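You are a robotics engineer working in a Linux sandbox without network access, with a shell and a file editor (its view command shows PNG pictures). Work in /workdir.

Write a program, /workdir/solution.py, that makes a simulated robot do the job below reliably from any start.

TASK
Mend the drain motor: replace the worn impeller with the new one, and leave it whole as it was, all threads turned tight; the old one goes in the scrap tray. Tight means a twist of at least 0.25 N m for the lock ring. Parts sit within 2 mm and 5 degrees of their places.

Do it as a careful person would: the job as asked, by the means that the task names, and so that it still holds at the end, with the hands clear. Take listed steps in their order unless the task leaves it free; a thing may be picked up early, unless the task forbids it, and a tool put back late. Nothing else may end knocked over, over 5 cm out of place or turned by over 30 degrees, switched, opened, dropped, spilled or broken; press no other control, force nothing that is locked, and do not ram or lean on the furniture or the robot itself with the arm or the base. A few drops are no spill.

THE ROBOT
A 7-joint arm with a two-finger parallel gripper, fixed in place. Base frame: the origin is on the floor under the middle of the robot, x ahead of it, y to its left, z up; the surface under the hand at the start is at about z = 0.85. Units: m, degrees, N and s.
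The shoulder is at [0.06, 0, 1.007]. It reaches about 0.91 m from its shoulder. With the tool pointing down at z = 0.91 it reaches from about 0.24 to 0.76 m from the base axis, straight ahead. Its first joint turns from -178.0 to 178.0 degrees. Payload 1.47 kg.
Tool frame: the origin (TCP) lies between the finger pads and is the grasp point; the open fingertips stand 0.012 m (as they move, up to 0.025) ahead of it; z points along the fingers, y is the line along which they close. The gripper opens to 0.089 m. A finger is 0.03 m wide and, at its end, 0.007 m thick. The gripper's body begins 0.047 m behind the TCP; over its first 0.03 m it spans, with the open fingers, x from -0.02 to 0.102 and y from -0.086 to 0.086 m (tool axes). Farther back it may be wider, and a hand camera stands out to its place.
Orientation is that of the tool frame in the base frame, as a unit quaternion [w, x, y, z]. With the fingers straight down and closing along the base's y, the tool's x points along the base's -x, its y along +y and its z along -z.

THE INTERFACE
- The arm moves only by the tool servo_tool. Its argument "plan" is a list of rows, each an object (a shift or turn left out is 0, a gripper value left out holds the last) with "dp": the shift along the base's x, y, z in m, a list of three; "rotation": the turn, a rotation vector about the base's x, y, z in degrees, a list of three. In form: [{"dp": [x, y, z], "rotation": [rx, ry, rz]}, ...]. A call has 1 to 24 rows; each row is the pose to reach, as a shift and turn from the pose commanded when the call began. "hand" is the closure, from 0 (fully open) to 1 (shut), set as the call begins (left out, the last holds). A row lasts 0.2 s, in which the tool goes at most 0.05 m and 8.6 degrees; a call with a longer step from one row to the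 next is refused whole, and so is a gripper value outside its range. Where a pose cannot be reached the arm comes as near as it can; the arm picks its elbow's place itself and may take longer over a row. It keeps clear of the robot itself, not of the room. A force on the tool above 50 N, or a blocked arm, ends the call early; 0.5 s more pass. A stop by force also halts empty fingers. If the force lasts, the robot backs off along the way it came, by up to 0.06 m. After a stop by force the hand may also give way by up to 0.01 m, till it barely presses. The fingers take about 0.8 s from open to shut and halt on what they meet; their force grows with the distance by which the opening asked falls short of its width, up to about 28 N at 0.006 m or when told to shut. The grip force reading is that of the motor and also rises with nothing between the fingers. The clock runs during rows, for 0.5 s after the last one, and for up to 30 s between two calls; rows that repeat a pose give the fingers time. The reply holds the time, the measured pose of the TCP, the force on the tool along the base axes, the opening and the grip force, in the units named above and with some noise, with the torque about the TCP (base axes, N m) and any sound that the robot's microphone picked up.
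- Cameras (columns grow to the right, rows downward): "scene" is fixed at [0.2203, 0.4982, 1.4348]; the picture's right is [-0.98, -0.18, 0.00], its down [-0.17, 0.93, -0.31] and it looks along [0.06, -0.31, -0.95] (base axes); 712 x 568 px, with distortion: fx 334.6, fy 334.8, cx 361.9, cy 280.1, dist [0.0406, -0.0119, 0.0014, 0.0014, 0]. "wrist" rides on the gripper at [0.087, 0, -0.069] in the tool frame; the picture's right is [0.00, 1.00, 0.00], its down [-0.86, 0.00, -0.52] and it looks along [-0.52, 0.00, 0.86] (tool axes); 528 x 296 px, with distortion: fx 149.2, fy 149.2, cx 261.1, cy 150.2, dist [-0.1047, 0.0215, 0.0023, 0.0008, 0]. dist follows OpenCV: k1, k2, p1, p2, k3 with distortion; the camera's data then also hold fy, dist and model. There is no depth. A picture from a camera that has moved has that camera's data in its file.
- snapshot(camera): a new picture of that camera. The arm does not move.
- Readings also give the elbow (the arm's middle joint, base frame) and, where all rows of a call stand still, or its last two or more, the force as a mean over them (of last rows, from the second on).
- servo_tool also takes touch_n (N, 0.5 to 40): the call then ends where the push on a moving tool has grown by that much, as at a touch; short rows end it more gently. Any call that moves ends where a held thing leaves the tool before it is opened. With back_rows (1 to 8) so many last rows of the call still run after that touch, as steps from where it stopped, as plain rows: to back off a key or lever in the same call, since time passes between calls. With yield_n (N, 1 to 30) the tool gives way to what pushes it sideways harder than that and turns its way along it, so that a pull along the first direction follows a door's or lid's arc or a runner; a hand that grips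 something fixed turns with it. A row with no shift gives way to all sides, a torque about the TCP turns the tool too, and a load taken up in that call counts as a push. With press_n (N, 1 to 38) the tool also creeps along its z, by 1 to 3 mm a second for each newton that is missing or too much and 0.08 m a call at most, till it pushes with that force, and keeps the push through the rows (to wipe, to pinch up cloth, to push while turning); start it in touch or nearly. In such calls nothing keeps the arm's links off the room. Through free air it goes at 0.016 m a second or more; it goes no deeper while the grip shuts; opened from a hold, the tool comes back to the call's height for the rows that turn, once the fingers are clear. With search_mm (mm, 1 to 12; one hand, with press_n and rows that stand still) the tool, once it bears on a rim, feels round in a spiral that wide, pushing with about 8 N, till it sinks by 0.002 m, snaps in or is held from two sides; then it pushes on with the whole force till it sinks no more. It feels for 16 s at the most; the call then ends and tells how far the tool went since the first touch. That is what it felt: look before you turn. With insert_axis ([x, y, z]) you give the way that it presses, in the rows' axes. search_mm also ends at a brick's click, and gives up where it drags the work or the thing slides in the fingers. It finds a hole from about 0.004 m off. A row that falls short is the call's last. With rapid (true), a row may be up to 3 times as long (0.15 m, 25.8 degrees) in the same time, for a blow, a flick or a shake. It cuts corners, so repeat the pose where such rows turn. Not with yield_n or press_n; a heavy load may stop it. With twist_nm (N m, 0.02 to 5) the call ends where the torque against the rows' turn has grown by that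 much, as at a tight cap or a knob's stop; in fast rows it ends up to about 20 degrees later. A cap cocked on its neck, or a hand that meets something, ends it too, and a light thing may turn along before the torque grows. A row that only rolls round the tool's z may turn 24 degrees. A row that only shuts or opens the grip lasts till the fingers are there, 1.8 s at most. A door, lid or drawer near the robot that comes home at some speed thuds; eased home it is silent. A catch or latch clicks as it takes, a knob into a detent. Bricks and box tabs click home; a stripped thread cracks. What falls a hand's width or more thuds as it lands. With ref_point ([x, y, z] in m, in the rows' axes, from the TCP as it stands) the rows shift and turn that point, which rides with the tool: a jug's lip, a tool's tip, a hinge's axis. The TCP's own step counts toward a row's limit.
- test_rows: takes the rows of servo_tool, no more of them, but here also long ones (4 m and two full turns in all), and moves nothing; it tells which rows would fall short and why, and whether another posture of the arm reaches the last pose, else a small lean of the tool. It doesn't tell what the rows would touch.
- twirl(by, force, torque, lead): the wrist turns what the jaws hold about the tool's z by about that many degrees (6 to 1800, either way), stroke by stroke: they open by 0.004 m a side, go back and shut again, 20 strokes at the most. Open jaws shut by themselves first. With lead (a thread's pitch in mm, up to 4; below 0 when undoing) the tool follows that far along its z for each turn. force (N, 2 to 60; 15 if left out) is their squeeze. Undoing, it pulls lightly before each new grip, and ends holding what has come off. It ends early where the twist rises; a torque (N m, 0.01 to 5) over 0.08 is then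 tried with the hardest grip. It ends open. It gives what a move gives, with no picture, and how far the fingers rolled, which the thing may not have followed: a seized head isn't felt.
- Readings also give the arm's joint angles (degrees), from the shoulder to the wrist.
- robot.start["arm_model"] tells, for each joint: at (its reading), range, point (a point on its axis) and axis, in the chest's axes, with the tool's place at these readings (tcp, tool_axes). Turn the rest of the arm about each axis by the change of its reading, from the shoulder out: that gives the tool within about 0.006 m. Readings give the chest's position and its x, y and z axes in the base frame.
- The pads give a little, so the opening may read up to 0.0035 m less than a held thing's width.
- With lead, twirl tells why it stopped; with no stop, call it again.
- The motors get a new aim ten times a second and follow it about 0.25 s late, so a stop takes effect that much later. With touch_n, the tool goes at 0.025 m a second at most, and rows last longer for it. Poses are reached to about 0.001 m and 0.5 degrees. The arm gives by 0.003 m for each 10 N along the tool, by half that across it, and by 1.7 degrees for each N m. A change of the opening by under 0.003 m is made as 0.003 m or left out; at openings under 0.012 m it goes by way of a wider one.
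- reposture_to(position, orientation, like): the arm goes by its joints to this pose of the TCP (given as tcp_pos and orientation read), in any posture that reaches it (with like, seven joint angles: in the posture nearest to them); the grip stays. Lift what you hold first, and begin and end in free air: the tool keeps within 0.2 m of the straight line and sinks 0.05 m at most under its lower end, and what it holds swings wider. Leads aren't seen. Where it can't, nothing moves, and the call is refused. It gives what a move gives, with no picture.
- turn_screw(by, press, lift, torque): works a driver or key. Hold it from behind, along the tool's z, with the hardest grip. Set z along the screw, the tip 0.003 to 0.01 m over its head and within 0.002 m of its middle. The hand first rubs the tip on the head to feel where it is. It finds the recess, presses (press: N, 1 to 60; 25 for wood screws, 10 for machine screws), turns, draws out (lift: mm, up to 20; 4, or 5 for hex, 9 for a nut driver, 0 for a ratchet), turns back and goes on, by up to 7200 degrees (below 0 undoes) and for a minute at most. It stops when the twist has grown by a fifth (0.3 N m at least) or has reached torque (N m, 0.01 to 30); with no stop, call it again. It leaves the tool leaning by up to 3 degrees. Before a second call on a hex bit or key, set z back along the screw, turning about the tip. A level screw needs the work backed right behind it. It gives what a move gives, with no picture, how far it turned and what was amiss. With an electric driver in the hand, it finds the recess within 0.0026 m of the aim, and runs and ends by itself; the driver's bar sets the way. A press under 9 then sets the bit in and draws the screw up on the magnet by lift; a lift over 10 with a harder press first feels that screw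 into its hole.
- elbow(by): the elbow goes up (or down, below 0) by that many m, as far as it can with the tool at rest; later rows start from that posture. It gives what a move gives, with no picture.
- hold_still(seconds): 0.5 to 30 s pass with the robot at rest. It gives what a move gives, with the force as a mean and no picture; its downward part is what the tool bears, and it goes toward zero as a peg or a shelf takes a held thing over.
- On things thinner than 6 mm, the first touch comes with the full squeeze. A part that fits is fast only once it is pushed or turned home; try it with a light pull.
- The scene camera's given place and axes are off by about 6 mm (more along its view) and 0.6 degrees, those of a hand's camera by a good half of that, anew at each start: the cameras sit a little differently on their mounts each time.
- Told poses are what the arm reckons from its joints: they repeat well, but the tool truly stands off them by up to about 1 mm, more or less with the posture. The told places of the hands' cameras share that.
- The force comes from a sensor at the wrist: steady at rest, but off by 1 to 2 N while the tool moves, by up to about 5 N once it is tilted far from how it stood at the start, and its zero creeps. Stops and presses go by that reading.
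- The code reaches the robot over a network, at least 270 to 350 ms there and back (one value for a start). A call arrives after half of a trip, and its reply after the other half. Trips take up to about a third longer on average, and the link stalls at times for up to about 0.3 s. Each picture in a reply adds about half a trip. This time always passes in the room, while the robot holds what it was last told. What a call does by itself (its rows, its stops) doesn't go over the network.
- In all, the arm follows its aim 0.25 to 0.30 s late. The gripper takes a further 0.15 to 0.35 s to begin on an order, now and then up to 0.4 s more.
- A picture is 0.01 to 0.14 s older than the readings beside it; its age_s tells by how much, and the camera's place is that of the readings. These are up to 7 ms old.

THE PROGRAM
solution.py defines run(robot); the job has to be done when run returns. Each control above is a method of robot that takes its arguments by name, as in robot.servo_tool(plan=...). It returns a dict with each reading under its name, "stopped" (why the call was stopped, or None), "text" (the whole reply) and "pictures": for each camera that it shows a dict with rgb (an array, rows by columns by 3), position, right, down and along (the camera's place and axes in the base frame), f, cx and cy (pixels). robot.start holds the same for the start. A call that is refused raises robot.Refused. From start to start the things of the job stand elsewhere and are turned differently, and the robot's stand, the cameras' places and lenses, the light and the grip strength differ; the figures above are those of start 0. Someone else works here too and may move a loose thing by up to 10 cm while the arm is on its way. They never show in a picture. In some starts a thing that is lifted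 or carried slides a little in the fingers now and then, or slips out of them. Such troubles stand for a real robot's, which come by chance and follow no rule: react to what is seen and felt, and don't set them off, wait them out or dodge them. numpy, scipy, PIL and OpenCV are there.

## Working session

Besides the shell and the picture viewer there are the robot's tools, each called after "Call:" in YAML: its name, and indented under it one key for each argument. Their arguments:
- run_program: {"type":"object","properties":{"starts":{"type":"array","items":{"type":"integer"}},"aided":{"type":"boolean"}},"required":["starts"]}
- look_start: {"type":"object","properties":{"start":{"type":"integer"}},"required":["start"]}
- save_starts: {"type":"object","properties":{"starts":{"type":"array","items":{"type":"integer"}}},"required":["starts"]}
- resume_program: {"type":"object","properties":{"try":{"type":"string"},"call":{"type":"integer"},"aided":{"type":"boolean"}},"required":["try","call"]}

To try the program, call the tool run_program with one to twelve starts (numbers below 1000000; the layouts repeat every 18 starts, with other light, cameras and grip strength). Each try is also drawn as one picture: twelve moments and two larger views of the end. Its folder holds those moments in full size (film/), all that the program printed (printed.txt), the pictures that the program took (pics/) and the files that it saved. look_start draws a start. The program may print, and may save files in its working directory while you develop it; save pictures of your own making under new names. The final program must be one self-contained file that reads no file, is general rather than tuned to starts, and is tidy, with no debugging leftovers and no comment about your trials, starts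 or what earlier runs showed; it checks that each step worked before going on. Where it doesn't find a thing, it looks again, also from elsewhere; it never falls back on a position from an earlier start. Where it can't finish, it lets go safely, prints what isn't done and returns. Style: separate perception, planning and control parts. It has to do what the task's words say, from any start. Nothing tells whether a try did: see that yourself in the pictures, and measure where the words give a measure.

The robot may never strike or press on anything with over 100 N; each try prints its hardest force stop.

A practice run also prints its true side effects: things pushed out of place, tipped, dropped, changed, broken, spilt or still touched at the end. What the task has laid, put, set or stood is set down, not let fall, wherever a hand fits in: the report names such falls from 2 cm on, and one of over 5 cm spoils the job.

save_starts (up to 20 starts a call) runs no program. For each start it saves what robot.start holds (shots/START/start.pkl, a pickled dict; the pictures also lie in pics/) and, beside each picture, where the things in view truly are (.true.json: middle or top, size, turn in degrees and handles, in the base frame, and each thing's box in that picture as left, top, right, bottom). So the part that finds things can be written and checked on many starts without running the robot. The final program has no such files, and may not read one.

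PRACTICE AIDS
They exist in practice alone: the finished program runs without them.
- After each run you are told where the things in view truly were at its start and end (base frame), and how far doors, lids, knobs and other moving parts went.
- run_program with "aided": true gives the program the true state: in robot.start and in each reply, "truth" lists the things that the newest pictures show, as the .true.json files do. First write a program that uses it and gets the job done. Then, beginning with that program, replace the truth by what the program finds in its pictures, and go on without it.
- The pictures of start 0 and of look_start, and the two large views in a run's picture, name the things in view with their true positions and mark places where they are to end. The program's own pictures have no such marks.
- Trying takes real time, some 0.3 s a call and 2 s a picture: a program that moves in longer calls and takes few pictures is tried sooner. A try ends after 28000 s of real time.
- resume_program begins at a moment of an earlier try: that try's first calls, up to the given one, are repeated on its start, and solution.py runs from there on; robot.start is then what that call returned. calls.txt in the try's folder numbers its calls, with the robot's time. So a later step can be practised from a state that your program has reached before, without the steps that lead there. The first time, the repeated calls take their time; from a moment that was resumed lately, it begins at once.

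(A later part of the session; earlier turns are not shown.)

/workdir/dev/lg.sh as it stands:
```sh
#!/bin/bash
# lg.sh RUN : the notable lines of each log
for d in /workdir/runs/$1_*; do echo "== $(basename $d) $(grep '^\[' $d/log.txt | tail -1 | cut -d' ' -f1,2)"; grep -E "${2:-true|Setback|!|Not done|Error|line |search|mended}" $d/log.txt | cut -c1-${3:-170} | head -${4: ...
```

Call:
run_program:
  starts: [0,4]
  aided: true

```text
start 0: the program ran to its end; ended at 1648 s after 733 calls; force stops 0; side effects: dp ring is still touched; picture: runs/015_start0/film.png
truly, at the start (base frame, m): drain motor body middle [0.419, 0.479, 0.901], turned -62.0 degrees; new impeller middle [0.454, 0.348, 0.876], turned -135.0 degrees; pump cover middle [0.419, 0.479, 0.952], turned -62.0 degrees; lock ring middle [0.419, 0.479, 0.935], turned -62.0 degrees; worn impeller middle [0.419, 0.479, 0.938], turned -62.0 degrees; scrap top [0.576, 0.342, 0.865], turned -44.0 degrees; drain motor board middle [0.409, 0.502, 0.855], turned -44.0 degrees; scrap tray middle [0.576, 0.342, 0.872], turned -44.0 degrees; leaflet middle [0.436, 0.719, 0.997], turned -45.0 degrees
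truly, at the end (base frame, m): drain motor body middle [0.418, 0.478, 0.901], turned -65.0 degrees; pump cover middle [0.418, 0.479, 0.952], turned -68.0 degrees; lock ring middle [0.418, 0.478, 0.935], turned 124.0 degrees; drain motor board middle [0.408, 0.502, 0.855], turned -44.0 degrees; scrap tray middle [0.575, 0.341, 0.872], turned -44.0 degrees; leaflet middle [0.436, 0.719, 0.997], turned -45.0 degrees; press ram middle [0.686, 0.587, 0.998], slid to -0.0 (shut 0.0, open 0.052); laundry brush middle [0.127, 0.735, 0.871], turned -35.0 degrees; ultrasonic timer middle [0.829, 0.384, 0.896], turned to 0.0 degrees (shut 0.0, open 270.0)
truly, parts that move: press ram slides from 0 (shut) to 52 (open) mm: -0 at the start, -0 to -0 on the way, -0 at the end; button press lever turns from 0 (shut) to 45 (open) degrees: -0 at the start, -0 to -0 on the way, -0 at the end; ultrasonic timer turns from 0 (shut) to 270 (open) degrees: 0 at the start, 0 to 0 on the way, 0 at the end
Not done: fit and tighten the lock ring; move the hand clear.

start 4: the program ran to its end; ended at 1412 s after 634 calls; force stops 0; side effects: dp ring is still touched; picture: runs/015_start4/film.png
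truly, at the start (base frame, m): drain motor body middle [0.4, 0.369, 0.901], turned -53.0 degrees; new impeller middle [0.512, 0.133, 0.876], turned -90.0 degrees; pump cover middle [0.4, 0.369, 0.952], turned -53.0 degrees; lock ring middle [0.4, 0.369, 0.935], turned -53.0 degrees; scrap top [0.612, 0.258, 0.865], turned -39.0 degrees; leaflet middle [0.471, 0.542, 0.997], turned -45.0 degrees; drain motor board middle [0.443, 0.326, 0.855], turned -43.0 degrees; laundry brush middle [0.162, 0.559, 0.871], turned -35.0 degrees; scrap tray middle [0.612, 0.258, 0.872], turned -39.0 degrees; button press lever middle [0.738, 0.383, 1.142], turned to -0.0 degrees (shut 0.0, open 45.0); press ram middle [0.721, 0.41, 0.998], slid to -0.0 (shut 0.0, open 0.052)
truly, at the end (base frame, m): drain motor body middle [0.401, 0.37, 0.901], turned -53.0 degrees; pump cover middle [0.401, 0.37, 0.952], turned -60.0 degrees; lock ring middle [0.401, 0.37, 0.935], turned 25.0 degrees; worn impeller middle [0.6, 0.243, 0.88], turned -49.0 degrees; scrap top [0.613, 0.258, 0.865], turned -39.0 degrees; drain motor board middle [0.444, 0.327, 0.855], turned -43.0 degrees; leaflet middle [0.471, 0.542, 0.997], turned -45.0 degrees; scrap tray middle [0.613, 0.258, 0.872], turned -39.0 degrees; laundry brush middle [0.162, 0.559, 0.871], turned -35.0 degrees; press ram middle [0.721, 0.41, 0.998], slid to -0.0 (shut 0.0, open 0.052); button press lever middle [0.738, 0.383, 1.142], turned to -0.0 degrees (shut 0.0, open 45.0)
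truly, parts that move: button press lever turns from 0 (shut) to 45 (open) degrees: -0 at the start, -0 to -0 on the way, -0 at the end; press ram slides from 0 (shut) to 52 (open) mm: -0 at the start, -0 to -0 on the way, -0 at the end; ultrasonic timer turns from 0 (shut) to 270 (open) degrees: 0 at the start, 0 to 0 on the way, 0 at the end; printer switch turns from 0 (shut) to 50 (open) degrees: -0 at the start, -0 to -0 on the way, -0 at the end; laundry scale tare button slides from 0 (shut) to 2 (open) mm: -0 at the start, -0 to -0 on the way, -0 at the end
Not done: fit and tighten the lock ring; move the hand clear.
```

```bash
cd /workdir; dev/lg.sh 015 "true|Setback|!|Not done|Error|line |search|mended|screw|tighten|seat|hold" 150 40
```

```text
== 015_start0 [1648s v79]
   true moved new impeller [40. 13.  0.] tilt 0 v 12
hold lock ring [-0.97 -0.06  0.52] 1.5
hold pump cover [-0.44  0.29  0.52] 0.2
hold worn impeller [ 7.36 -0.19 -6.29] 1.3
hold new impeller [ 1.11 -0.06 -1.51] 0.8
seat new impeller [ 0.43  0.1  -0.  ] [-0.6, -0.6, 0.7]
seated new impeller [-0.08  0.2  -0.06] 0.7 0.73
hold pump cover [ 2.3  -0.42 -1.44] 1.4
seat pump cover [ 0.17  0.33 -0.1 ] [-0.2, 0.1, 0.8]
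seated pump cover [ 0.11 -0.04 -0.3 ] 0.0 0.82
hold lock ring [-0.15  0.01 -0.05] 0.5
seat lock ring [ 0.31 -0.23  0.1 ] [0.1, -0.6, 0.1]
screw 902 0.3 [0.04, 0.05, -0.12] [0.2, 1.5, 0.3]
screw 903 0.3 [-0.11, 0.01, -0.16] [0.6, 1.6, -0.2]
screw 903 0.3 [0.08, -0.16, -0.12] [-0.5, 0.9, 0.0]
screw 903 0.3 [0.15, 0.01, -0.19] [-0.1, 0.5, 0.6]
tighten 0.01 [0.1, 0.0, 3.5] -85.5
tighten -0.16 [-0.6, -0.9, 4.5] -86.2
tighten -0.18 [-0.6, -1.5, 4.5] -87.5
tighten -0.23 [-1.3, -2.3, 4.5] -88.7
tighten -0.28 [0.0, -0.3, 3.2] -89.8
tighten -0.27 [-1.6, -2.6, 5.4] -90.9
tighten -0.26 [-1.4, -2.9, 6.3] -92.0
tighten -0.31 [1.0, 1.0, 2.9] -93.1
tighten -0.22 [0.1, 1.1, 4.6] -94.5
tighten -0.26 [1.3, 4.0, 0.6] -95.7
tighten -0.2 [-0.6, 1.0, 4.5] -96.9
tighten -0.16 [-0.5, 1.1, 4.1] -98.1
Setback: the lock ring does not get tight.
   true hold lock ring [1.84 0.22 0.68] 0 v 58
hold lock ring [-1.21 -0.26  0.78] 1.1
seat lock ring [ 0.76  0.49 -0.57] [0.3, -0.4, 0.8]
screw 902 0.6 [0.03, -0.01, -0.14] [-0.2, -0.3, 0.1]
screw 903 0.6 [-0.02, -0.08, -0.14] [-0.4, -1.1, 1.1]
screw 903 0.6 [0.05, -0.02, -0.19] [-0.3, -0.5, 0.2]
tighten 0.05 [-0.9, -1.5, 3.2] -87.7
tighten -0.13 [-0.5, -1.6, 3.2] -88.8
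tighten -0.14 [-0.7, -2.7, 4.8] -90.0
tighten -0.19 [0.7, -0.6, 3.0] -90.9
tighten -0.23 [0.4, -0.9, 4.7] -92.1
== 015_start4 [1411s v77]
   true hold lock ring [-0.29  0.19 -1.75] 0 v 19
hold lock ring [-0.25 -0.02 -2.43] 1.3
hold pump cover [-0.53  0.62  0.47] 0.7
hold worn impeller [-9.82  0.36  7.81] 3.2
hold new impeller [ 0.76 -0.03 -1.17] 0.9
seat new impeller [0.05 0.09 0.75] [0.0, 0.3, 0.3]
seated new impeller [-0.43 -0.26 -0.35] 0.7 0.72
hold pump cover [ 0.78  0.05 -0.43] 0.3
seat pump cover [ 0.63 -0.02  0.4 ] [-0.1, 0.2, 0.6]
seated pump cover [ 0.08 -0.03 -0.16] 0.1 0.84
hold lock ring [-0.31  0.08  0.23] 0.3
seat lock ring [-0.4   0.13 -0.4 ] [-0.1, 0.5, 0.4]
screw 904 0.8 [-0.08, -0.1, -0.13] [-0.3, -0.6, 0.0]
screw 905 0.8 [-0.03, 0.09, -0.11] [-0.5, 0.2, 0.2]
tighten 0.04 [-0.8, -0.7, 3.6] -85.4
tighten -0.11 [-0.6, -0.8, 3.2] -86.2
tighten -0.21 [-0.8, -1.3, 3.5] -87.6
tighten -0.18 [-0.7, -1.3, 3.6] -88.6
tighten -0.33 [-0.4, -1.1, 3.9] -89.8
tighten -0.27 [-0.1, -0.7, 4.0] -90.9
tighten -0.39 [0.2, -0.9, 3.2] -91.9
tighten -0.36 [0.6, -0.5, 3.5] -92.9
tighten -0.33 [-0.6, -0.9, 4.9] -94.1
tighten -0.5 [-0.8, -1.4, 5.3] -95.3
tighten -0.57 [1.8, 1.5, 0.9] -96.5
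tighten -0.42 [-0.1, -0.7, 4.7] -97.4
Setback: the lock ring does not get tight.
hold lock ring [-0.55  0.03  0.25] 0.7
seat lock ring [ 0.19  0.17 -0.65] [0.4, 0.5, 0.3]
screw 905 0.6 [-0.04, 0.04, -0.11] [-0.1, 0.6, 0.1]
screw 905 0.7 [-0.08, -0.04, -0.11] [-0.4, 0.3, 0.5]
screw 906 0.7 [-0.05, -0.01, -0.13] [0.1, 0.2, 0.4]
screw 907 0.7 [-0.06, 0.01, -0.09] [0.4, 0.4, 0.3]
screw 907 0.7 [0.04, 0.09, -0.17] [0.4, -0.2, 0.3]
screw 908 0.7 [0.04, 0.07, -0.18] [0.2, 0.3, 0.3]
screw 908 0.7 [-0.1, 0.1, -0.09] [0.0, 0.6, 0.3]
screw 908 0.7 [-0.06, 0.0, -0.19] [0.2, 0.8, 0.2]
tighten 0.04 [-1.0, -1.2, 3.7] -95.3
tighten -0.12 [-1.0, -1.8, 4.1] -96.4
tighten -0.23 [-0.2, -1.3, 4.1] -97.7
```

```bash
cd /workdir; ls; wc -l src/*.py; cat src/10_geometry.py src/15_things.py
```

```text
dev
pics
runs
shots
solution.py
src
start0
tmp
  239 src/10_geometry.py
   76 src/15_things.py
  374 src/20_perception.py
  256 src/30_planning.py
  119 src/40_control.py
  427 src/50_job.py
 1491 total
"""Replaces the worn impeller of a drain motor.

The file has five parts: geometry (poses and the shapes of things), perception (finding
those shapes in pictures), planning (where the hand fits), control (moving and feeling)
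and the job itself. Lengths are in metres and angles in degrees unless a name says otherwise.
"""
import itertools

import cv2
import numpy as np
from scipy.optimize import least_squares
from scipy.spatial.transform import Rotation

# ======================================================================================
# Geometry
# ======================================================================================

MM = 0.001
UP = np.array([0.0, 0.0, 1.0])


def unit(v):
    v = np.asarray(v, float)
    return v / np.maximum(np.linalg.norm(v, axis=-1, keepdims=True), 1e-12)


def heading(degrees):
    """The level unit vector that points that way."""
    return np.array([np.cos(np.radians(degrees)), np.sin(np.radians(degrees)), 0.0])


def bearing(v):
    return float(np.degrees(np.arctan2(v[1], v[0])))


def wrap(degrees, period=360.0):
    return (degrees + period / 2) % period - period / 2


def turn(axis, degrees):
    return Rotation.from_rotvec(unit(axis) * degrees, degrees=True).as_matrix()


def angle_between(a, b):
    return float(np.degrees(np.arccos(np.clip(unit(a) @ unit(b), -1, 1))))


def swing(a, b):
    """The least rotation that takes direction a to direction b."""
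    axis = np.cross(a, b)
    if np.linalg.norm(axis) < 1e-9:
        axis = np.cross(a, [1.0, 0.1, 0.0])
    return turn(axis, angle_between(a, b))


def level_gap(a, b):
    return float(np.hypot(a[0] - b[0], a[1] - b[1]))


def at_height(point, z):
    return np.array([point[0], point[1], z])


class Pose:
    """A position p and a rotation matrix R."""

    def __init__(self, p, R=None):
        self.p = np.array(p, float)
        self.R = np.eye(3) if R is None else np.array(R, float)

    def __matmul__(self, other):
        return Pose(self.out(other.p), self.R @ other.R)

    def inverse(self):
        return Pose(-self.p @ self.R, self.R.T)

    def out(self, points):
        return np.asarray(points) @ self.R.T + self.p

    def into(self, points):
        return (np.asarray(points) - self.p) @ self.R

    def shifted(self, by):
        return Pose(self.p + by, self.R)

    def halfway_to(self, other):
        spin = Rotation.from_matrix(other.R @ self.R.T).as_rotvec()
        return Pose((self.p + other.p) / 2, Rotation.from_rotvec(spin / 2).as_matrix() @ self.R)

    def angle_to(self, other):
        return float(np.degrees(Rotation.from_matrix(other.R @ self.R.T).magnitude()))

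    @property
    def axis(self):
        return self.R[:, 2]

    @property
    def tilt(self):
        return angle_between(self.axis, UP)


class Lathe:
    """A turned solid about z. Its section is a counter-clockwise list of (r, z) in mm;
    a third entry marks a corner that shows as an edge even where it is no outline."""

    def __init__(self, section, lift=0.0):
        self.section = np.array([corner[:2] for corner in section], float) * MM + [0, lift]
        self.marked = np.array([len(corner) > 2 for corner in section])
        low, high = self.section[:, 1].min(), self.section[:, 1].max()
        self.middle = np.array([0, 0, (low + high) / 2])
        self.radius = np.hypot(self.section[:, 0].max(), (high - low) / 2)
        self.cell, self.low = 0.1 * MM, low - MM
        cells = np.round((self.section - [0, self.low]) / self.cell).astype(np.int32)
        self.filled = np.zeros((cells[:, 1].max() + 10, cells[:, 0].max() + 10), np.uint8)
        cv2.fillPoly(self.filled, [cells], 1)
        self.filled = cv2.erode(self.filled, np.ones((5, 5), np.uint8)) > 0

    def contains(self, points):
        col = (np.hypot(points[..., 0], points[..., 1]) / self.cell).astype(int)
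        row = ((points[..., 2] - self.low) / self.cell).astype(int)
        rows, cols = self.filled.shape
        return self.filled[np.clip(row, 0, rows - 1), np.minimum(col, cols - 1)]

    def distance(self, points):
        offset = np.stack([np.hypot(points[..., 0], points[..., 1]), points[..., 2]], axis=-1)
        offset = offset[..., None, :] - self.section
        side = np.roll(self.section, -1, axis=0) - self.section
        share = np.clip((offset * side).sum(axis=-1) / (side * side).sum(axis=-1), 0, 1)
        gap = np.linalg.norm(offset - share[..., None] * side, axis=-1).min(axis=-1)
        return np.where(self.contains(points), -gap, gap)

    def skin(self, spacing):
        """Points round each corner of the section."""
        a = np.linspace(0, 2 * np.pi, int(2 * np.pi * self.section[:, 0].max() / spacing) + 1)
        return np.vstack([np.c_[r * np.cos(a), r * np.sin(a), z + 0 * a] for r, z in self.section])

    def edges(self, eye, spacing):
        """Points and tangents of the lines that an eye would see as edges, if unhidden."""
        side = np.roll(self.section, -1, axis=0) - self.section
        normal = unit(np.c_[side[:, 1], -side[:, 0]])
        eye_r, eye_angle = np.hypot(eye[0], eye[1]), np.arctan2(eye[1], eye[0])
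        points, tangents = [], []
        for k, (r, z) in enumerate(self.section):
            if r == 0:
                continue
            count = max(12, int(2 * np.pi * r / spacing))
            a = (np.arange(count) + 0.5) * 2 * np.pi / count
            faces = [n[0] * (eye_r * np.cos(a) - r) + n[1] * (eye[2] - z) > 0
                     for n in (normal[k - 1], normal[k])]
            convex = side[k - 1, 0] * side[k, 1] > side[k - 1, 1] * side[k, 0]
            shown = faces[0] | faces[1] if self.marked[k] else (faces[0] ^ faces[1]) & convex
            a = eye_angle + a[shown]
            points.append(np.c_[r * np.cos(a), r * np.sin(a), np.full(len(a), z)])
            tangents.append(np.c_[-np.sin(a), np.cos(a), 0 * a])
            if normal[k, 0] < 0.2:
                continue
            graze = (r - normal[k, 1] * (eye[2] - z) / normal[k, 0]) / max(eye_r, 1e-6)
            count = int(np.linalg.norm(side[k]) / spacing)
            if abs(graze) < 1 and count:
                rz = self.section[k] + np.outer((np.arange(count) + 0.5) / count, side[k])
                for a in (eye_angle - np.arccos(graze), eye_angle + np.arccos(graze)):
                    spread = np.array([[np.cos(a), np.sin(a), 0], [0, 0, 1]])
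                    points.append(rz @ spread)
                    tangents.append(np.tile(unit(side[k] @ spread), (count, 1)))
        return np.vstack(points), np.vstack(tangents)


class Box:
    """A block between two corners, given in mm."""

    def __init__(self, low, high):
        self.low, self.high = np.minimum(low, high) * MM, np.maximum(low, high) * MM
        self.middle, self.half = (self.low + self.high) / 2, (self.high - self.low) / 2
        self.radius = np.linalg.norm(self.half)

    def contains(self, points):
        return (np.abs(points - self.middle) < self.half - 0.2 * MM).all(axis=-1)

    def edges(self, eye, spacing):
        points, tangents = [np.zeros((0, 3))], [np.zeros((0, 3))]
        for k in range(3):
            i, j = (k + 1) % 3, (k + 2) % 3
            count = int(self.half[k] / spacing)
            for si, sj in ((1, 1), (1, -1), (-1, 1), (-1, -1)):
                if ((si * (eye[i] - self.middle[i]) > self.half[i])
                        != (sj * (eye[j] - self.middle[j]) > self.half[j])):
                    line = np.zeros((count, 3))
                    line[:, i], line[:, j], line[:, k] = si, sj, np.linspace(-0.9, 0.9, count)
                    points.append(self.middle + line * self.half)
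                    tangents.append(np.tile(np.eye(3)[k], (count, 1)))
        return np.vstack(points), np.vstack(tangents)

    def distance(self, points):
        beyond = np.abs(points - self.middle) - self.half
        return np.linalg.norm(np.maximum(beyond, 0), axis=-1) + np.minimum(beyond.max(axis=-1), 0)

    def skin(self, spacing):
        """Points all over its faces."""
        lines = [np.linspace(-1, 1, int(np.ceil(2 * h / spacing)) + 1) for h in self.half]
        grid = np.stack(np.meshgrid(*lines), axis=-1).reshape(-1, 3)
        return self.middle + grid[np.abs(grid).max(axis=1) == 1] * self.half


def hidden_by(solid, points, eye):
    """Which points the solid hides from the eye; all are in the solid's frame."""
    way = unit(eye - points)
    nearest = ((solid.middle - points) * way).sum(axis=1)
    slack = solid.radius ** 2 - ((solid.middle - points) ** 2).sum(axis=1) + nearest ** 2
    chord = np.sqrt(np.maximum(slack, 0))
    crossing = (slack > 0) & (nearest + chord > MM)
    start, end = np.maximum(nearest - chord, 0.5 * MM)[crossing], (nearest + chord)[crossing]
    steps = start[:, None] + np.outer(end - start, np.linspace(0, 1, 60))
    hidden = np.zeros(len(points), bool)
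    hidden[crossing] = solid.contains(
        points[crossing, None] + steps[..., None] * way[crossing, None]).any(axis=1)
    return hidden


class Shape:
    """The solids of one thing. The rough ones show no edges, they only hide others."""

    def __init__(self, solids, rough=()):
        self.solids, self.rough = list(solids), list(rough)
        self.skin = np.vstack([solid.skin(8 * MM) for solid in self.solids + self.rough])
        self.bounds = Box(self.skin.min(axis=0) / MM, self.skin.max(axis=0) / MM)

    def edges(self, pose, eye, spacing):
        """Points and tangents, in its own frame, of the edges that the eye sees."""
        eye = pose.into(eye)
        points, tangents = map(np.vstack, zip(*(s.edges(eye, spacing) for s in self.solids)))
        for solid in self.solids + self.rough:
            shown = ~hidden_by(solid, points, eye)
            points, tangents = points[shown], tangents[shown]
        return points, tangents

    def resting(self, R, floor):
        """Its pose when turned by R, with its middle over a point of the floor that bears it."""
        middle = R @ self.bounds.middle
        return Pose(floor - at_height(middle, (self.skin @ R[2]).min()), R)


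# The things of the job. Each has its origin in the middle of its foot.

RING_SECTION = [(24.4, 0), (28, 0.4), (28, 15.9, True), (16.8, 16.9, True), (17.6, 12), (24.4, 12)]
COVER_SECTION = [(17, 0), (19.5, 0), (19.5, 4.5), (23, 5), (23.65, 8.3), (16.5, 8.3), (12.3, 17.2),
                 (12.55, 42.6), (8.7, 42.6, True), (8.3, 17)]
IMPELLER_SECTION = [(3, 0, True), (17.1, 0.3), (17.1, 2.1), (6.7, 2.1), (6.95, 30.1, True),
                    (3, 31, True)]
VANES_SECTION = [(7.5, 2), (16, 2), (16, 11), (7.5, 11)]
HUB_SECTION = [(3, 14), (6.8, 14), (6.95, 30.1, True), (3, 31, True)]
HOUSING_SECTION = [(0, 66.3), (23.95, 66.3), (23.9, 73.8), (0, 73.8)]
BASE = Box((-70, -50, 0), (70, 50, 8))
WINDING = Box((-55, -33, 8), (55, 33, 50))
BOARD = Box((-280, -95, -11), (280, 95, 0))
TRAY = Box((-40, -60, 0), (40, 60, 22))
TRAY_FLOOR = 4 * MM
TRAY_SOLIDS = [Box((-40, -60, 0), (40, 60, 4))] + [
    wall for side in (-1, 1) for wall in (Box((37 * side, -60, 0), (40 * side, 60, 22)),
                                          Box((-40, 57 * side, 0), (40, 60 * side, 22)))]
MOTOR_SOLIDS = [BASE, WINDING, Box((-62, -12, 8), (62, 12, 61)),
                Lathe([(0, 8), (24, 8), (24, 74.5), (3, 74.5), (3, 79.5), (0, 79.5)])]
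THREAD_PITCH, THREAD_LENGTH = 3 * MM, 8 * MM


class Part:
    """A loose, round part: how it looks, where it sits on the motor and how it is held."""

    def __init__(self, name, section, colour, seat, grip_height, grip_width, rough=(), tilts=()):
        self.name, self.colour, self.tilts = name, colour, tilts
        self.seat, self.grip_height = seat * MM, grip_height * MM
        self.grip_width, self.opening = grip_width * MM, (grip_width + 16) * MM
        self.shape = Shape([Lathe(section)], [Lathe(extra) for extra in rough])
        self.seated = Lathe(section, self.seat)
        cloud = np.random.default_rng(0).uniform(-1, 1, (3000, 3)) * self.shape.bounds.half
        cloud += self.shape.bounds.middle
        self.body = cloud[self.shape.solids[0].contains(cloud)][:40]


RING = Part("lock ring", RING_SECTION, "orange", 65.5, 2.0, 54.5, tilts=(20, 90, 180))
COVER = Part("pump cover", COVER_SECTION, "pale", 70, 21, 24.5, tilts=(25, 108))
WORN = Part("worn impeller", IMPELLER_SECTION, "brown", 62, 16.5, 13.5, [VANES_SECTION], (30, 109, 180))
NEW = Part("new impeller", IMPELLER_SECTION, "white", 62, 16.5, 13.5, [VANES_SECTION], (30, 109, 180))


def head_shape(parts):
    """The motor's round head as it looks with these parts on it."""
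    if COVER in parts:
        return Shape([part.seated for part in (COVER, RING) if part in parts])
    return Shape([Lathe(HOUSING_SECTION)] + [Lathe(HUB_SECTION, part.seat) for part in parts])


def motor_shape(parts):
    return Shape([BASE] + head_shape(parts).solids, [WINDING])


def finger_reach(opening):
    """How far the fingertips stand ahead of the TCP."""
    return float(np.interp(opening / MM, [0, 13, 25, 40, 56, 70, 89],
                           [24.7, 25.4, 25.4, 24.4, 22.2, 19.0, 12.4])) * MM


def hand_boxes(opening):
    """The fingers, the gripper's body and the camera, in the tool frame."""
    tip, inner = finger_reach(opening) / MM, opening / MM / 2
    boxes = [Box((-20, -50, -77), (30, 50, -47))]
    for side in (-1, 1):
        for half, outer, near, far in ((15, 7, tip - 45, tip), (12, 13, tip - 45, tip - 12),
                                       (17, 18, tip - 55, tip - 38), (17, 42, -77, tip - 55)):
            boxes.append(Box((-half, side * inner, near), (half, side * (inner + outer), far)))
    return boxes


CAMERA_PLACE, CAMERA_AXIS = np.array([0.087, 0, -0.069]), unit([-0.5172, 0, 0.8558])
CAMERA_BODY = Box((30, -25, -100), (102, 25, -55))
WRIST_BODY = Lathe([(45, -80), (48, -130), (52, -180), (52, -230), (52, -280), (0, -280)][::-1])
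```

```bash
cd /workdir; cat src/20_perception.py
```

```text
# ======================================================================================
# Perception
# ======================================================================================

# Ranges of log(red/green), log(blue/green) and log brightness, with the bench's wood as measure.
COLOURS = {
    "wood": ((0.02, 0.32), (-0.58, -0.17), (-0.7, 0.4)),
    "grey": ((-0.24, 0.01), (-0.03, 0.18), (-0.75, -0.05)),
    "green": ((-0.9, -0.27), (-0.25, 0.03), (-1.0, -0.05)),
    "orange": ((0.42, 1.2), (-1.0, -0.18), (-1.0, 0.6)),
    "red": ((0.95, 3.0), (-0.15, 0.5), (-1.0, 0.6)),
    "pale": ((-0.28, 0.05), (-0.1, 0.2), (-0.5, 0.7)),
    "white": ((-0.26, 0.06), (-0.16, 0.09), (-0.3, 0.8)),
    "brown": ((0.03, 0.45), (-0.62, -0.14), (-1.3, 0.0)),
}
WOOD_TINT = np.array([0.15, -0.34])


class View:
    """One picture, with the pose of the camera that took it."""

    def __init__(self, picture, camera):
        self.camera = camera
        self.focal = np.array([picture["f"], picture.get("fy", picture["f"])])
        self.centre = np.array([picture["cx"], picture["cy"]])
        self.dist = np.array(picture.get("dist", np.zeros(5)), float)
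        self.rgb = cv2.GaussianBlur(picture["rgb"].astype(np.float32), (0, 0), 0.55)
        self.clear = np.ones(self.rgb.shape[:2], np.float32)
        self.tones = self._tones()
        self.grain, self.noise = self._grain()

    def _tones(self):
        log = np.log(cv2.GaussianBlur(self.rgb, (0, 0), 0.6) + 4)
        tones = np.dstack([log[..., 0] - log[..., 1], log[..., 2] - log[..., 1], log.max(axis=2)])
        wood = (np.abs(tones[..., :2] - WOOD_TINT) < 0.17).all(axis=2)
        measure = np.median(tones[wood], axis=0) if wood.mean() > 0.02 else [*WOOD_TINT, 5.0]
        return (tones - measure + [*WOOD_TINT, 0]).astype(np.float32)

    def _grain(self):
        """The direction of the edge at each pixel, as the cosine and sine of twice its angle."""
        dx, dy = (cv2.Scharr(self.rgb, -1, *order) / 32 for order in ((1, 0), (0, 1)))
        xx, yy, xy = (dx * dx).sum(axis=2), (dy * dy).sum(axis=2), (dx * dy).sum(axis=2)
        noise = np.sqrt(np.percentile(xx + yy, 25))
        power = xx + yy + (2 * noise) ** 2 + (0.04 * self.rgb.mean()) ** 2
        return np.dstack([(xx - yy) / power, 2 * xy / power]).astype(np.float32), noise

    def project(self, points, camera=None):
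        seen = (camera or self.camera).into(points)
        x, y = (np.clip(seen[..., k] / np.maximum(seen[..., 2], 1e-3), -4, 4) for k in (0, 1))
        k1, k2, p1, p2, k3 = self.dist
        r2 = x * x + y * y
        bend = 1 + r2 * (k1 + r2 * (k2 + r2 * k3))
        return np.stack([x * bend + 2 * p1 * x * y + p2 * (r2 + 2 * x * x),
                         y * bend + p1 * (r2 + 2 * y * y) + 2 * p2 * x * y],
                        axis=-1) * self.focal + self.centre

    @staticmethod
    def sample(image, pixels, method=cv2.INTER_LINEAR):
        grid = np.clip(pixels, -9, 9999).astype(np.float32).reshape(-1, pixels.shape[-2], 2)
        return cv2.remap(image, grid, None, method).reshape(pixels.shape[:-1] + image.shape[2:])

    def mask(self, points):
        """Disregards what lies behind a body, given as points on it."""
        points = points[self.camera.into(points)[:, 2] > 5 * MM]
        if len(points) > 2:
            hull = cv2.convexHull(np.round(self.project(points)).astype(np.int32))
            cv2.fillConvexPoly(self.clear, hull, 0)
            cv2.polylines(self.clear, [hull], True, 0, 3)

    def shows(self, colour):
        """An image that is 1 where the picture has that colour."""
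        low, high = np.array(COLOURS[colour], np.float32).T
        return np.clip(0.5 + np.minimum(self.tones - low, high - self.tones).min(axis=2) / 0.06, 0, 1)

    def outline(self, shape, pose, spacing=1.5):
        """A shape's visible edge points, so many pixels apart, and their normals in the picture."""
        distance = np.linalg.norm(pose.out(shape.bounds.middle) - self.camera.p)
        points, tangents = shape.edges(pose, self.camera.p, spacing * distance / self.focal[0])
        along = unit(self.project(pose.out(points + 0.1 * MM * tangents))
                     - self.project(pose.out(points)))
        return points, np.c_[-along[:, 1], along[:, 0]]

    def agreement(self, points, normals):
        """For each point, how well the picture has an edge with that normal: -1 to 1."""
        pixels = self.project(points)
        doubled = np.c_[normals[:, 0] ** 2 - normals[:, 1] ** 2, 2 * normals.prod(axis=1)]
        clear = self.sample(self.clear, pixels)
        return (self.sample(self.grain, pixels) * doubled).sum(axis=-1) * clear, clear

    def nearest_edges(self, pixels, normals, reach):
        """Where the picture has an edge along each normal, and how much to trust it."""
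        steps = np.arange(-reach - 1, reach + 1.01, 0.25)
        sideways = np.c_[normals[:, 1], -normals[:, 0]]
        lines = pixels[:, None] + steps[:, None] * normals[:, None]
        profile = sum(self.sample(self.rgb, lines + k * sideways[:, None], cv2.INTER_CUBIC)
                      for k in (-0.8, 0, 0.8)) / 3
        slope, steps = np.linalg.norm(profile[:, 4:] - profile[:, :-4], axis=2), steps[2:-2]
        before, here, after = slope[:, :-2], slope[:, 1:-1], slope[:, 2:]
        merit = here * (here >= before) * (here >= after) * np.exp(-(steps[1:-1] / reach) ** 2)
        best = np.arange(len(pixels)), merit.argmax(axis=1)
        before, here, after = before[best], here[best], after[best]
        offset = steps[1:-1][best[1]] + 0.125 * (before - after) / np.minimum(
            before - 2 * here + after, -1e-6)
        trust = here ** 2 / (here ** 2 + (4 * self.noise + 4) ** 2) * (merit[best] > 0)
        trust *= self.sample(self.clear, lines).min(axis=1) > 0.99
        return pixels + np.clip(offset, -reach, reach)[:, None] * normals, trust


def sweep(views, shape, pose, shifts):
    """For each shift of a pose, how well the pictures bear out a shape there:
    about 0.7 where it is, and 0 on average elsewhere."""
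    agreed, seen, whole = np.zeros(len(shifts)), np.zeros(len(shifts)), 1
    for view in views:
        points, normals = view.outline(shape, pose)
        if len(points):
            agreement, clear = view.agreement(pose.out(points) + shifts[:, None], normals)
            agreed, seen = agreed + agreement.sum(axis=1), seen + clear.sum(axis=1)
            whole += len(points)
    return agreed / np.maximum(seen, 0.5 * whole)


def match(views, shape, pose):
    return float(sweep(views, shape, pose, np.zeros((1, 3)))[0])


def square(half, step):
    """A level grid of shifts, rows by columns."""
    line = np.arange(-round(half / step), round(half / step) + 1) * step
    return np.dstack([*np.meshgrid(line, line), np.zeros((len(line),) * 2)])


def slid(views, shape, pose, shifts):
    """The pose after the best of these shifts."""
    shifts = shifts.reshape(-1, 3)
    return pose.shifted(shifts[sweep(views, shape, pose, shifts).argmax()])


def nudged(pose, step):
    """A pose shifted by step[:3] (mm) and turned about its own axes by step[3:] (degrees)."""
    return Pose(pose.p + step[:3] * MM,
                pose.R @ Rotation.from_rotvec(step[3:], degrees=True).as_matrix())


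def fit(views, shape, pose, slack, mount_slack=(0,) * 6, hints=()):
    """Lays a shape's edges on those of the pictures. The slacks tell how far the pose and the
    camera's mount may be off, as in nudged; hints tell where each picture alone has the shape.
    Gives the pose and the correction of the mount."""
    slack = np.array([*slack, *mount_slack], float)
    free = slack > 0

    def unpack(x):
        step = np.zeros(12)
        step[free] = x * slack[free]
        return nudged(pose, step[:6]), nudged(Pose([0, 0, 0]), step[6:])

    def misfit(x, pairs, scale):
        place, mount = unpack(x)
        gaps = [((view.project(place.out(points), view.camera @ mount) - targets) * normals).sum(1)
                for view, points, normals, targets, _ in pairs]
        gaps, trust = np.concatenate(gaps), np.concatenate([pair[-1] for pair in pairs])
        return np.r_[np.sign(gaps) * np.sqrt(trust * np.log1p((gaps / scale) ** 2)), x]

    x = np.zeros(free.sum())
    for reach in (2.5, 2, 1.5, 1.2, 1.2):
        place, mount = unpack(x)
        pairs = []
        for view, guess in zip(views, hints or [place] * len(views)):
            points, normals = view.outline(shape, guess)
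            if len(points):
                pixels = view.project(guess.out(points), view.camera @ mount)
                pairs.append((view, points, normals, *view.nearest_edges(pixels, normals, reach)))
        if pairs:
            x = least_squares(misfit, x, args=(pairs, 3.0 if hints else 0.5), method="lm",
                              max_nfev=8 * len(x)).x
        hints = ()
    return unpack(x)


def chart(views, colours, points):
    """How much of any of these colours the pictures show at points on a surface, 0 to 1."""
    total = seen = 0.0
    for view in views:
        pixels = view.project(points)
        clear = view.sample(view.clear, pixels)
        shown = np.max([view.shows(colour) for colour in colours], axis=0)
        total, seen = total + clear * view.sample(shown, pixels), seen + clear
    return total / np.maximum(seen, 1)


def find_slab(views, slab, colours, ground, centre, half, allowed=None):
    """Finds a flat oblong of some colours on a ground of others, on the level of centre.
    Gives its pose and a score of up to 1."""
    cell = slab.half[:2].max() / 50
    points = centre + square(half + slab.radius, cell)
    layers = np.dstack([chart(views, names, points) for names in (colours, ground)])
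    layers = (layers * (allowed(points)[..., None] if allowed else 1)).astype(np.float32)
    inner = 2 * np.round(slab.half[:2] / cell).astype(int) + 1
    middle, best = len(layers) // 2, (-np.inf, None)
    for yaw in range(0, 180, 2):
        spin = cv2.getRotationMatrix2D((middle, middle), yaw, 1)
        turned = cv2.warpAffine(layers, spin, layers.shape[:2])
        inside, with_rim = (cv2.boxFilter(turned, -1, size.tolist(), normalize=False,
                                          borderType=cv2.BORDER_CONSTANT)
                            for size in (inner, inner + 24))
        score = (2 * inside[..., 0] - inside[..., 1] - with_rim[..., 0]) / inner.prod()
        _, top, _, (col, row) = cv2.minMaxLoc(score)
        if top > best[0]:
            R = turn(UP, yaw)
            best = top, Pose(centre + R @ [col - middle, row - middle, 0] * cell, R)
    return best[1], best[0]


def find_board(views, centre):
    """The board's top, with y toward its far edge, or None."""
    board, score = find_slab(views, BOARD, ["grey", "green"], ["wood"], centre, 0.5)
    if score > 0.3:
        return Pose(board.p, board.R @ turn(UP, 0 if board.R[:, 1] @ board.p > 0 else 180))


def near_board(board):
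    """A test for places on the board or on the bench round it, short of what stands behind it."""
    def allowed(points):
        x, y = np.moveaxis(board.into(points)[..., :2], -1, 0)
        return (np.abs(x) < BOARD.half[0] + 0.15) & (y < BOARD.half[1] + 0.03) & (y > -0.3)
    return allowed


def find_tray(views, board, least):
    tray, score = find_slab(views, TRAY, ["red"], ["grey", "wood"], board.p + 14 * MM * UP,
                            0.38, near_board(board))
    if score > least:
        return Pose(at_height(tray.p, board.p[2]), tray.R)


def find_motor(views, board, parts):
    """The motor by its green base, borne out by the edges of base and head, or None."""
    base, score = find_slab(views, BASE, ["green"], ["wood"], board.p + 6 * MM * UP,
                            0.35, near_board(board))
    shape = motor_shape(parts)
    poses = [slid(views, shape, Pose(at_height(base.p, board.p[2]), base.R @ turn(UP, yaw)),
                  square(40 * MM, 2 * MM)) for yaw in (0, 90, 25, -25, 65, -65)]
    motor = fit(views, shape, max(poses, key=lambda pose: match(views, shape, pose)),
                (5, 5, 0, 0, 0, 8))[0]
    if score > 0.08 and match(views, shape, motor) > 0.3:
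        return motor


def colour_share(views, part, pose):
    """How much of the place where a part is thought to be has the part's colour."""
    return float(chart(views, [part.colour], pose.out(part.body)).mean())


def attitudes(part):
    """The ways in which a part may come to rest."""
    yield np.eye(3)
    for tilt in part.tilts:
        for yaw in range(0, {180: 1, 90: 180}.get(tilt, 360), 20):
            yield turn(heading(yaw), tilt)


def candidates(view, part, centre, half, floor, turns):
    """Poses in which one picture may show a part, the likeliest first. The function floor
    gives the height of what lies under a place, and NaN where the part is not to be sought."""
    tinted = cv2.GaussianBlur(view.shows(part.colour) * view.clear, (0, 0), 2.5)
    tile, found = 16 * MM, []
    for corner in (centre + square(half, 2 * tile)).reshape(-1, 3):
        step = np.linalg.norm(corner - view.camera.p) * 1.6 / view.focal[0]
        spots = corner + square(tile, step).reshape(-1, 3)
        spots[:, 2] = floor(spots)
        spots = spots[np.isfinite(spots[:, 2])]
        if len(spots):
            spots = spots[view.sample(tinted, view.project(spots + 12 * MM * UP)) > 0.15]
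        for R in turns if len(spots) else ():
            pose, shifts = part.shape.resting(R, spots.mean(axis=0)), spots - spots.mean(axis=0)
            body = view.project(pose.out(part.body) + shifts[:, None])
            scores = sweep([view], part.shape, pose, shifts)
            scores += 0.3 * view.sample(tinted, body).mean(axis=1)
            found.append((scores.max(), pose.shifted(shifts[scores.argmax()])))
    return [pose for _, pose in sorted(found, key=lambda entry: -entry[0])]


def measure(views, part, pose):
    """Settles a part's pose from pictures taken from several sides. Gives it and its score."""
    ray = unit(pose.p - views[0].camera.p)
    pose = slid(views, part.shape, pose, np.outer(np.arange(-25, 25.1, 1.5) * MM, ray))
    pose = fit(views, part.shape, pose, (5, 5, 5, 8, 8, 0))[0]
    return pose, match(views, part.shape, pose) * min(1, colour_share(views, part, pose) / 0.5)


def find_part(views, part, guess, floor):
    """A part's pose from close pictures, at or near a guess and in any attitude, or None."""
    pose, score = measure(views, part, slid(views, part.shape, guess, square(8 * MM, 1.5 * MM)))
    if score < 0.5 or level_gap(pose.p, guess.p) > 0.02:
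        turns = list(attitudes(part))
        for k, view in enumerate(views):
            for option in candidates(view, part, guess.p, 0.04, floor, turns)[:4]:
                pose, score = max((pose, score), measure(views[k:] + views[:k], part, option),
                                  key=lambda entry: entry[1])
    if score < 0.38:
        return None
    standing = Pose(at_height(pose.p, floor(pose.p[None])[0]), swing(pose.axis, UP) @ pose.R)
    if pose.tilt < 7 and abs(pose.p[2] - standing.p[2]) < 2.5 * MM:
        return fit(views, part.shape, standing, (5, 5, 0, 0, 0, 0))[0]
    return pose


def see_held(view, part, hold):
    """The pose in the tool frame at which a view shows the held part."""
    steps = np.arange(-10, 10.1, 0.8) * MM
    shifts = np.array([[x, 0, z] for x in steps for z in steps[::3]]) @ view.tool.R.T
    pose = slid([view], part.shape, view.tool @ hold, shifts)
    return view.tool.inverse() @ fit([view], part.shape, pose, (3, 3, 3, 3, 3, 0))[0]


def scan(view, part, centre, half, floor):
    """The few places where a picture from afar may show a part, the likeliest first."""
    turns = [np.eye(3)] + list(attitudes(part))[1::3]
    places = []
    for pose in candidates(view, part, centre, half, floor, turns):
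        if all(level_gap(pose.p, other.p) > 0.04 for other in places):
            places.append(pose)
    return places[:3]


def vane_angle(views, pose):
    """The turn about an upright impeller's axis that lays its x axis on one of the six vanes."""
    angles = np.radians(np.arange(0, 360, 2.0))
    spokes = np.outer(np.linspace(9, 15.5, 6), np.exp(1j * angles))
    points = np.dstack([spokes.real, spokes.imag, np.full(spokes.shape, 12.5)]) * MM
    ridge = np.zeros(len(angles))
    for view in views:
        bright = view.sample(view.rgb, view.project(pose.out(points))).sum(axis=2)
        bright -= (np.roll(bright, 6, axis=1) + np.roll(bright, -6, axis=1)) / 2
        behind = hidden_by(NEW.shape.solids[0], points.reshape(-1, 3), pose.into(view.camera.p))
        ridge += (bright * ~behind.reshape(bright.shape)).sum(axis=0)
    return float(np.degrees(np.angle(ridge @ np.exp(6j * angles))) / 6)


def bare_spots(views, centre, colour):
    """Places round centre, on its level, that have nothing but one colour within 5 cm."""
    points = centre + square(0.3, 4 * MM)
    shown = chart(views, [colour], points).astype(np.float32)
    bare = cv2.blur(shown, (25, 25), borderType=cv2.BORDER_CONSTANT) > 0.985
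    return points[::3, ::3][bare[::3, ::3]]


class WristCamera:
    """Turns the wrist camera's pictures into views. Its place is reckoned from the tool's,
    with the correction of its mount that the calibration finds."""

    def __init__(self):
        right = [0, 1, 0]
        self.nominal = Pose(CAMERA_PLACE, np.c_[right, np.cross(CAMERA_AXIS, right), CAMERA_AXIS])
        self.correction = Pose([0, 0, 0])

    def view(self, picture, tcp, opening):
        axes = np.c_[picture["right"], picture["down"], picture["along"]]
        tool = Pose(tcp, axes @ self.nominal.R.T)
        view = View(picture, tool @ self.nominal @ self.correction)
        view.tool = tool
        for box in hand_boxes(opening):
            view.mask(tool.out(box.skin(10 * MM)))
        return view

    def calibrate(self, views, shape, pose):
        """Corrects the mount from views all round a shape at a known height. Gives its pose."""
        hints = [slid([view], shape, pose, square(18 * MM, 1.2 * MM)) for view in views]
        pose, step = fit(views, shape, pose, (10, 10, 0, 0, 0, 0), (3, 3, 3, 0.5, 0.5, 0.5), hints)
        self.correction = self.correction @ step
        for view in views:
            view.camera = view.camera @ step
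        return pose
```

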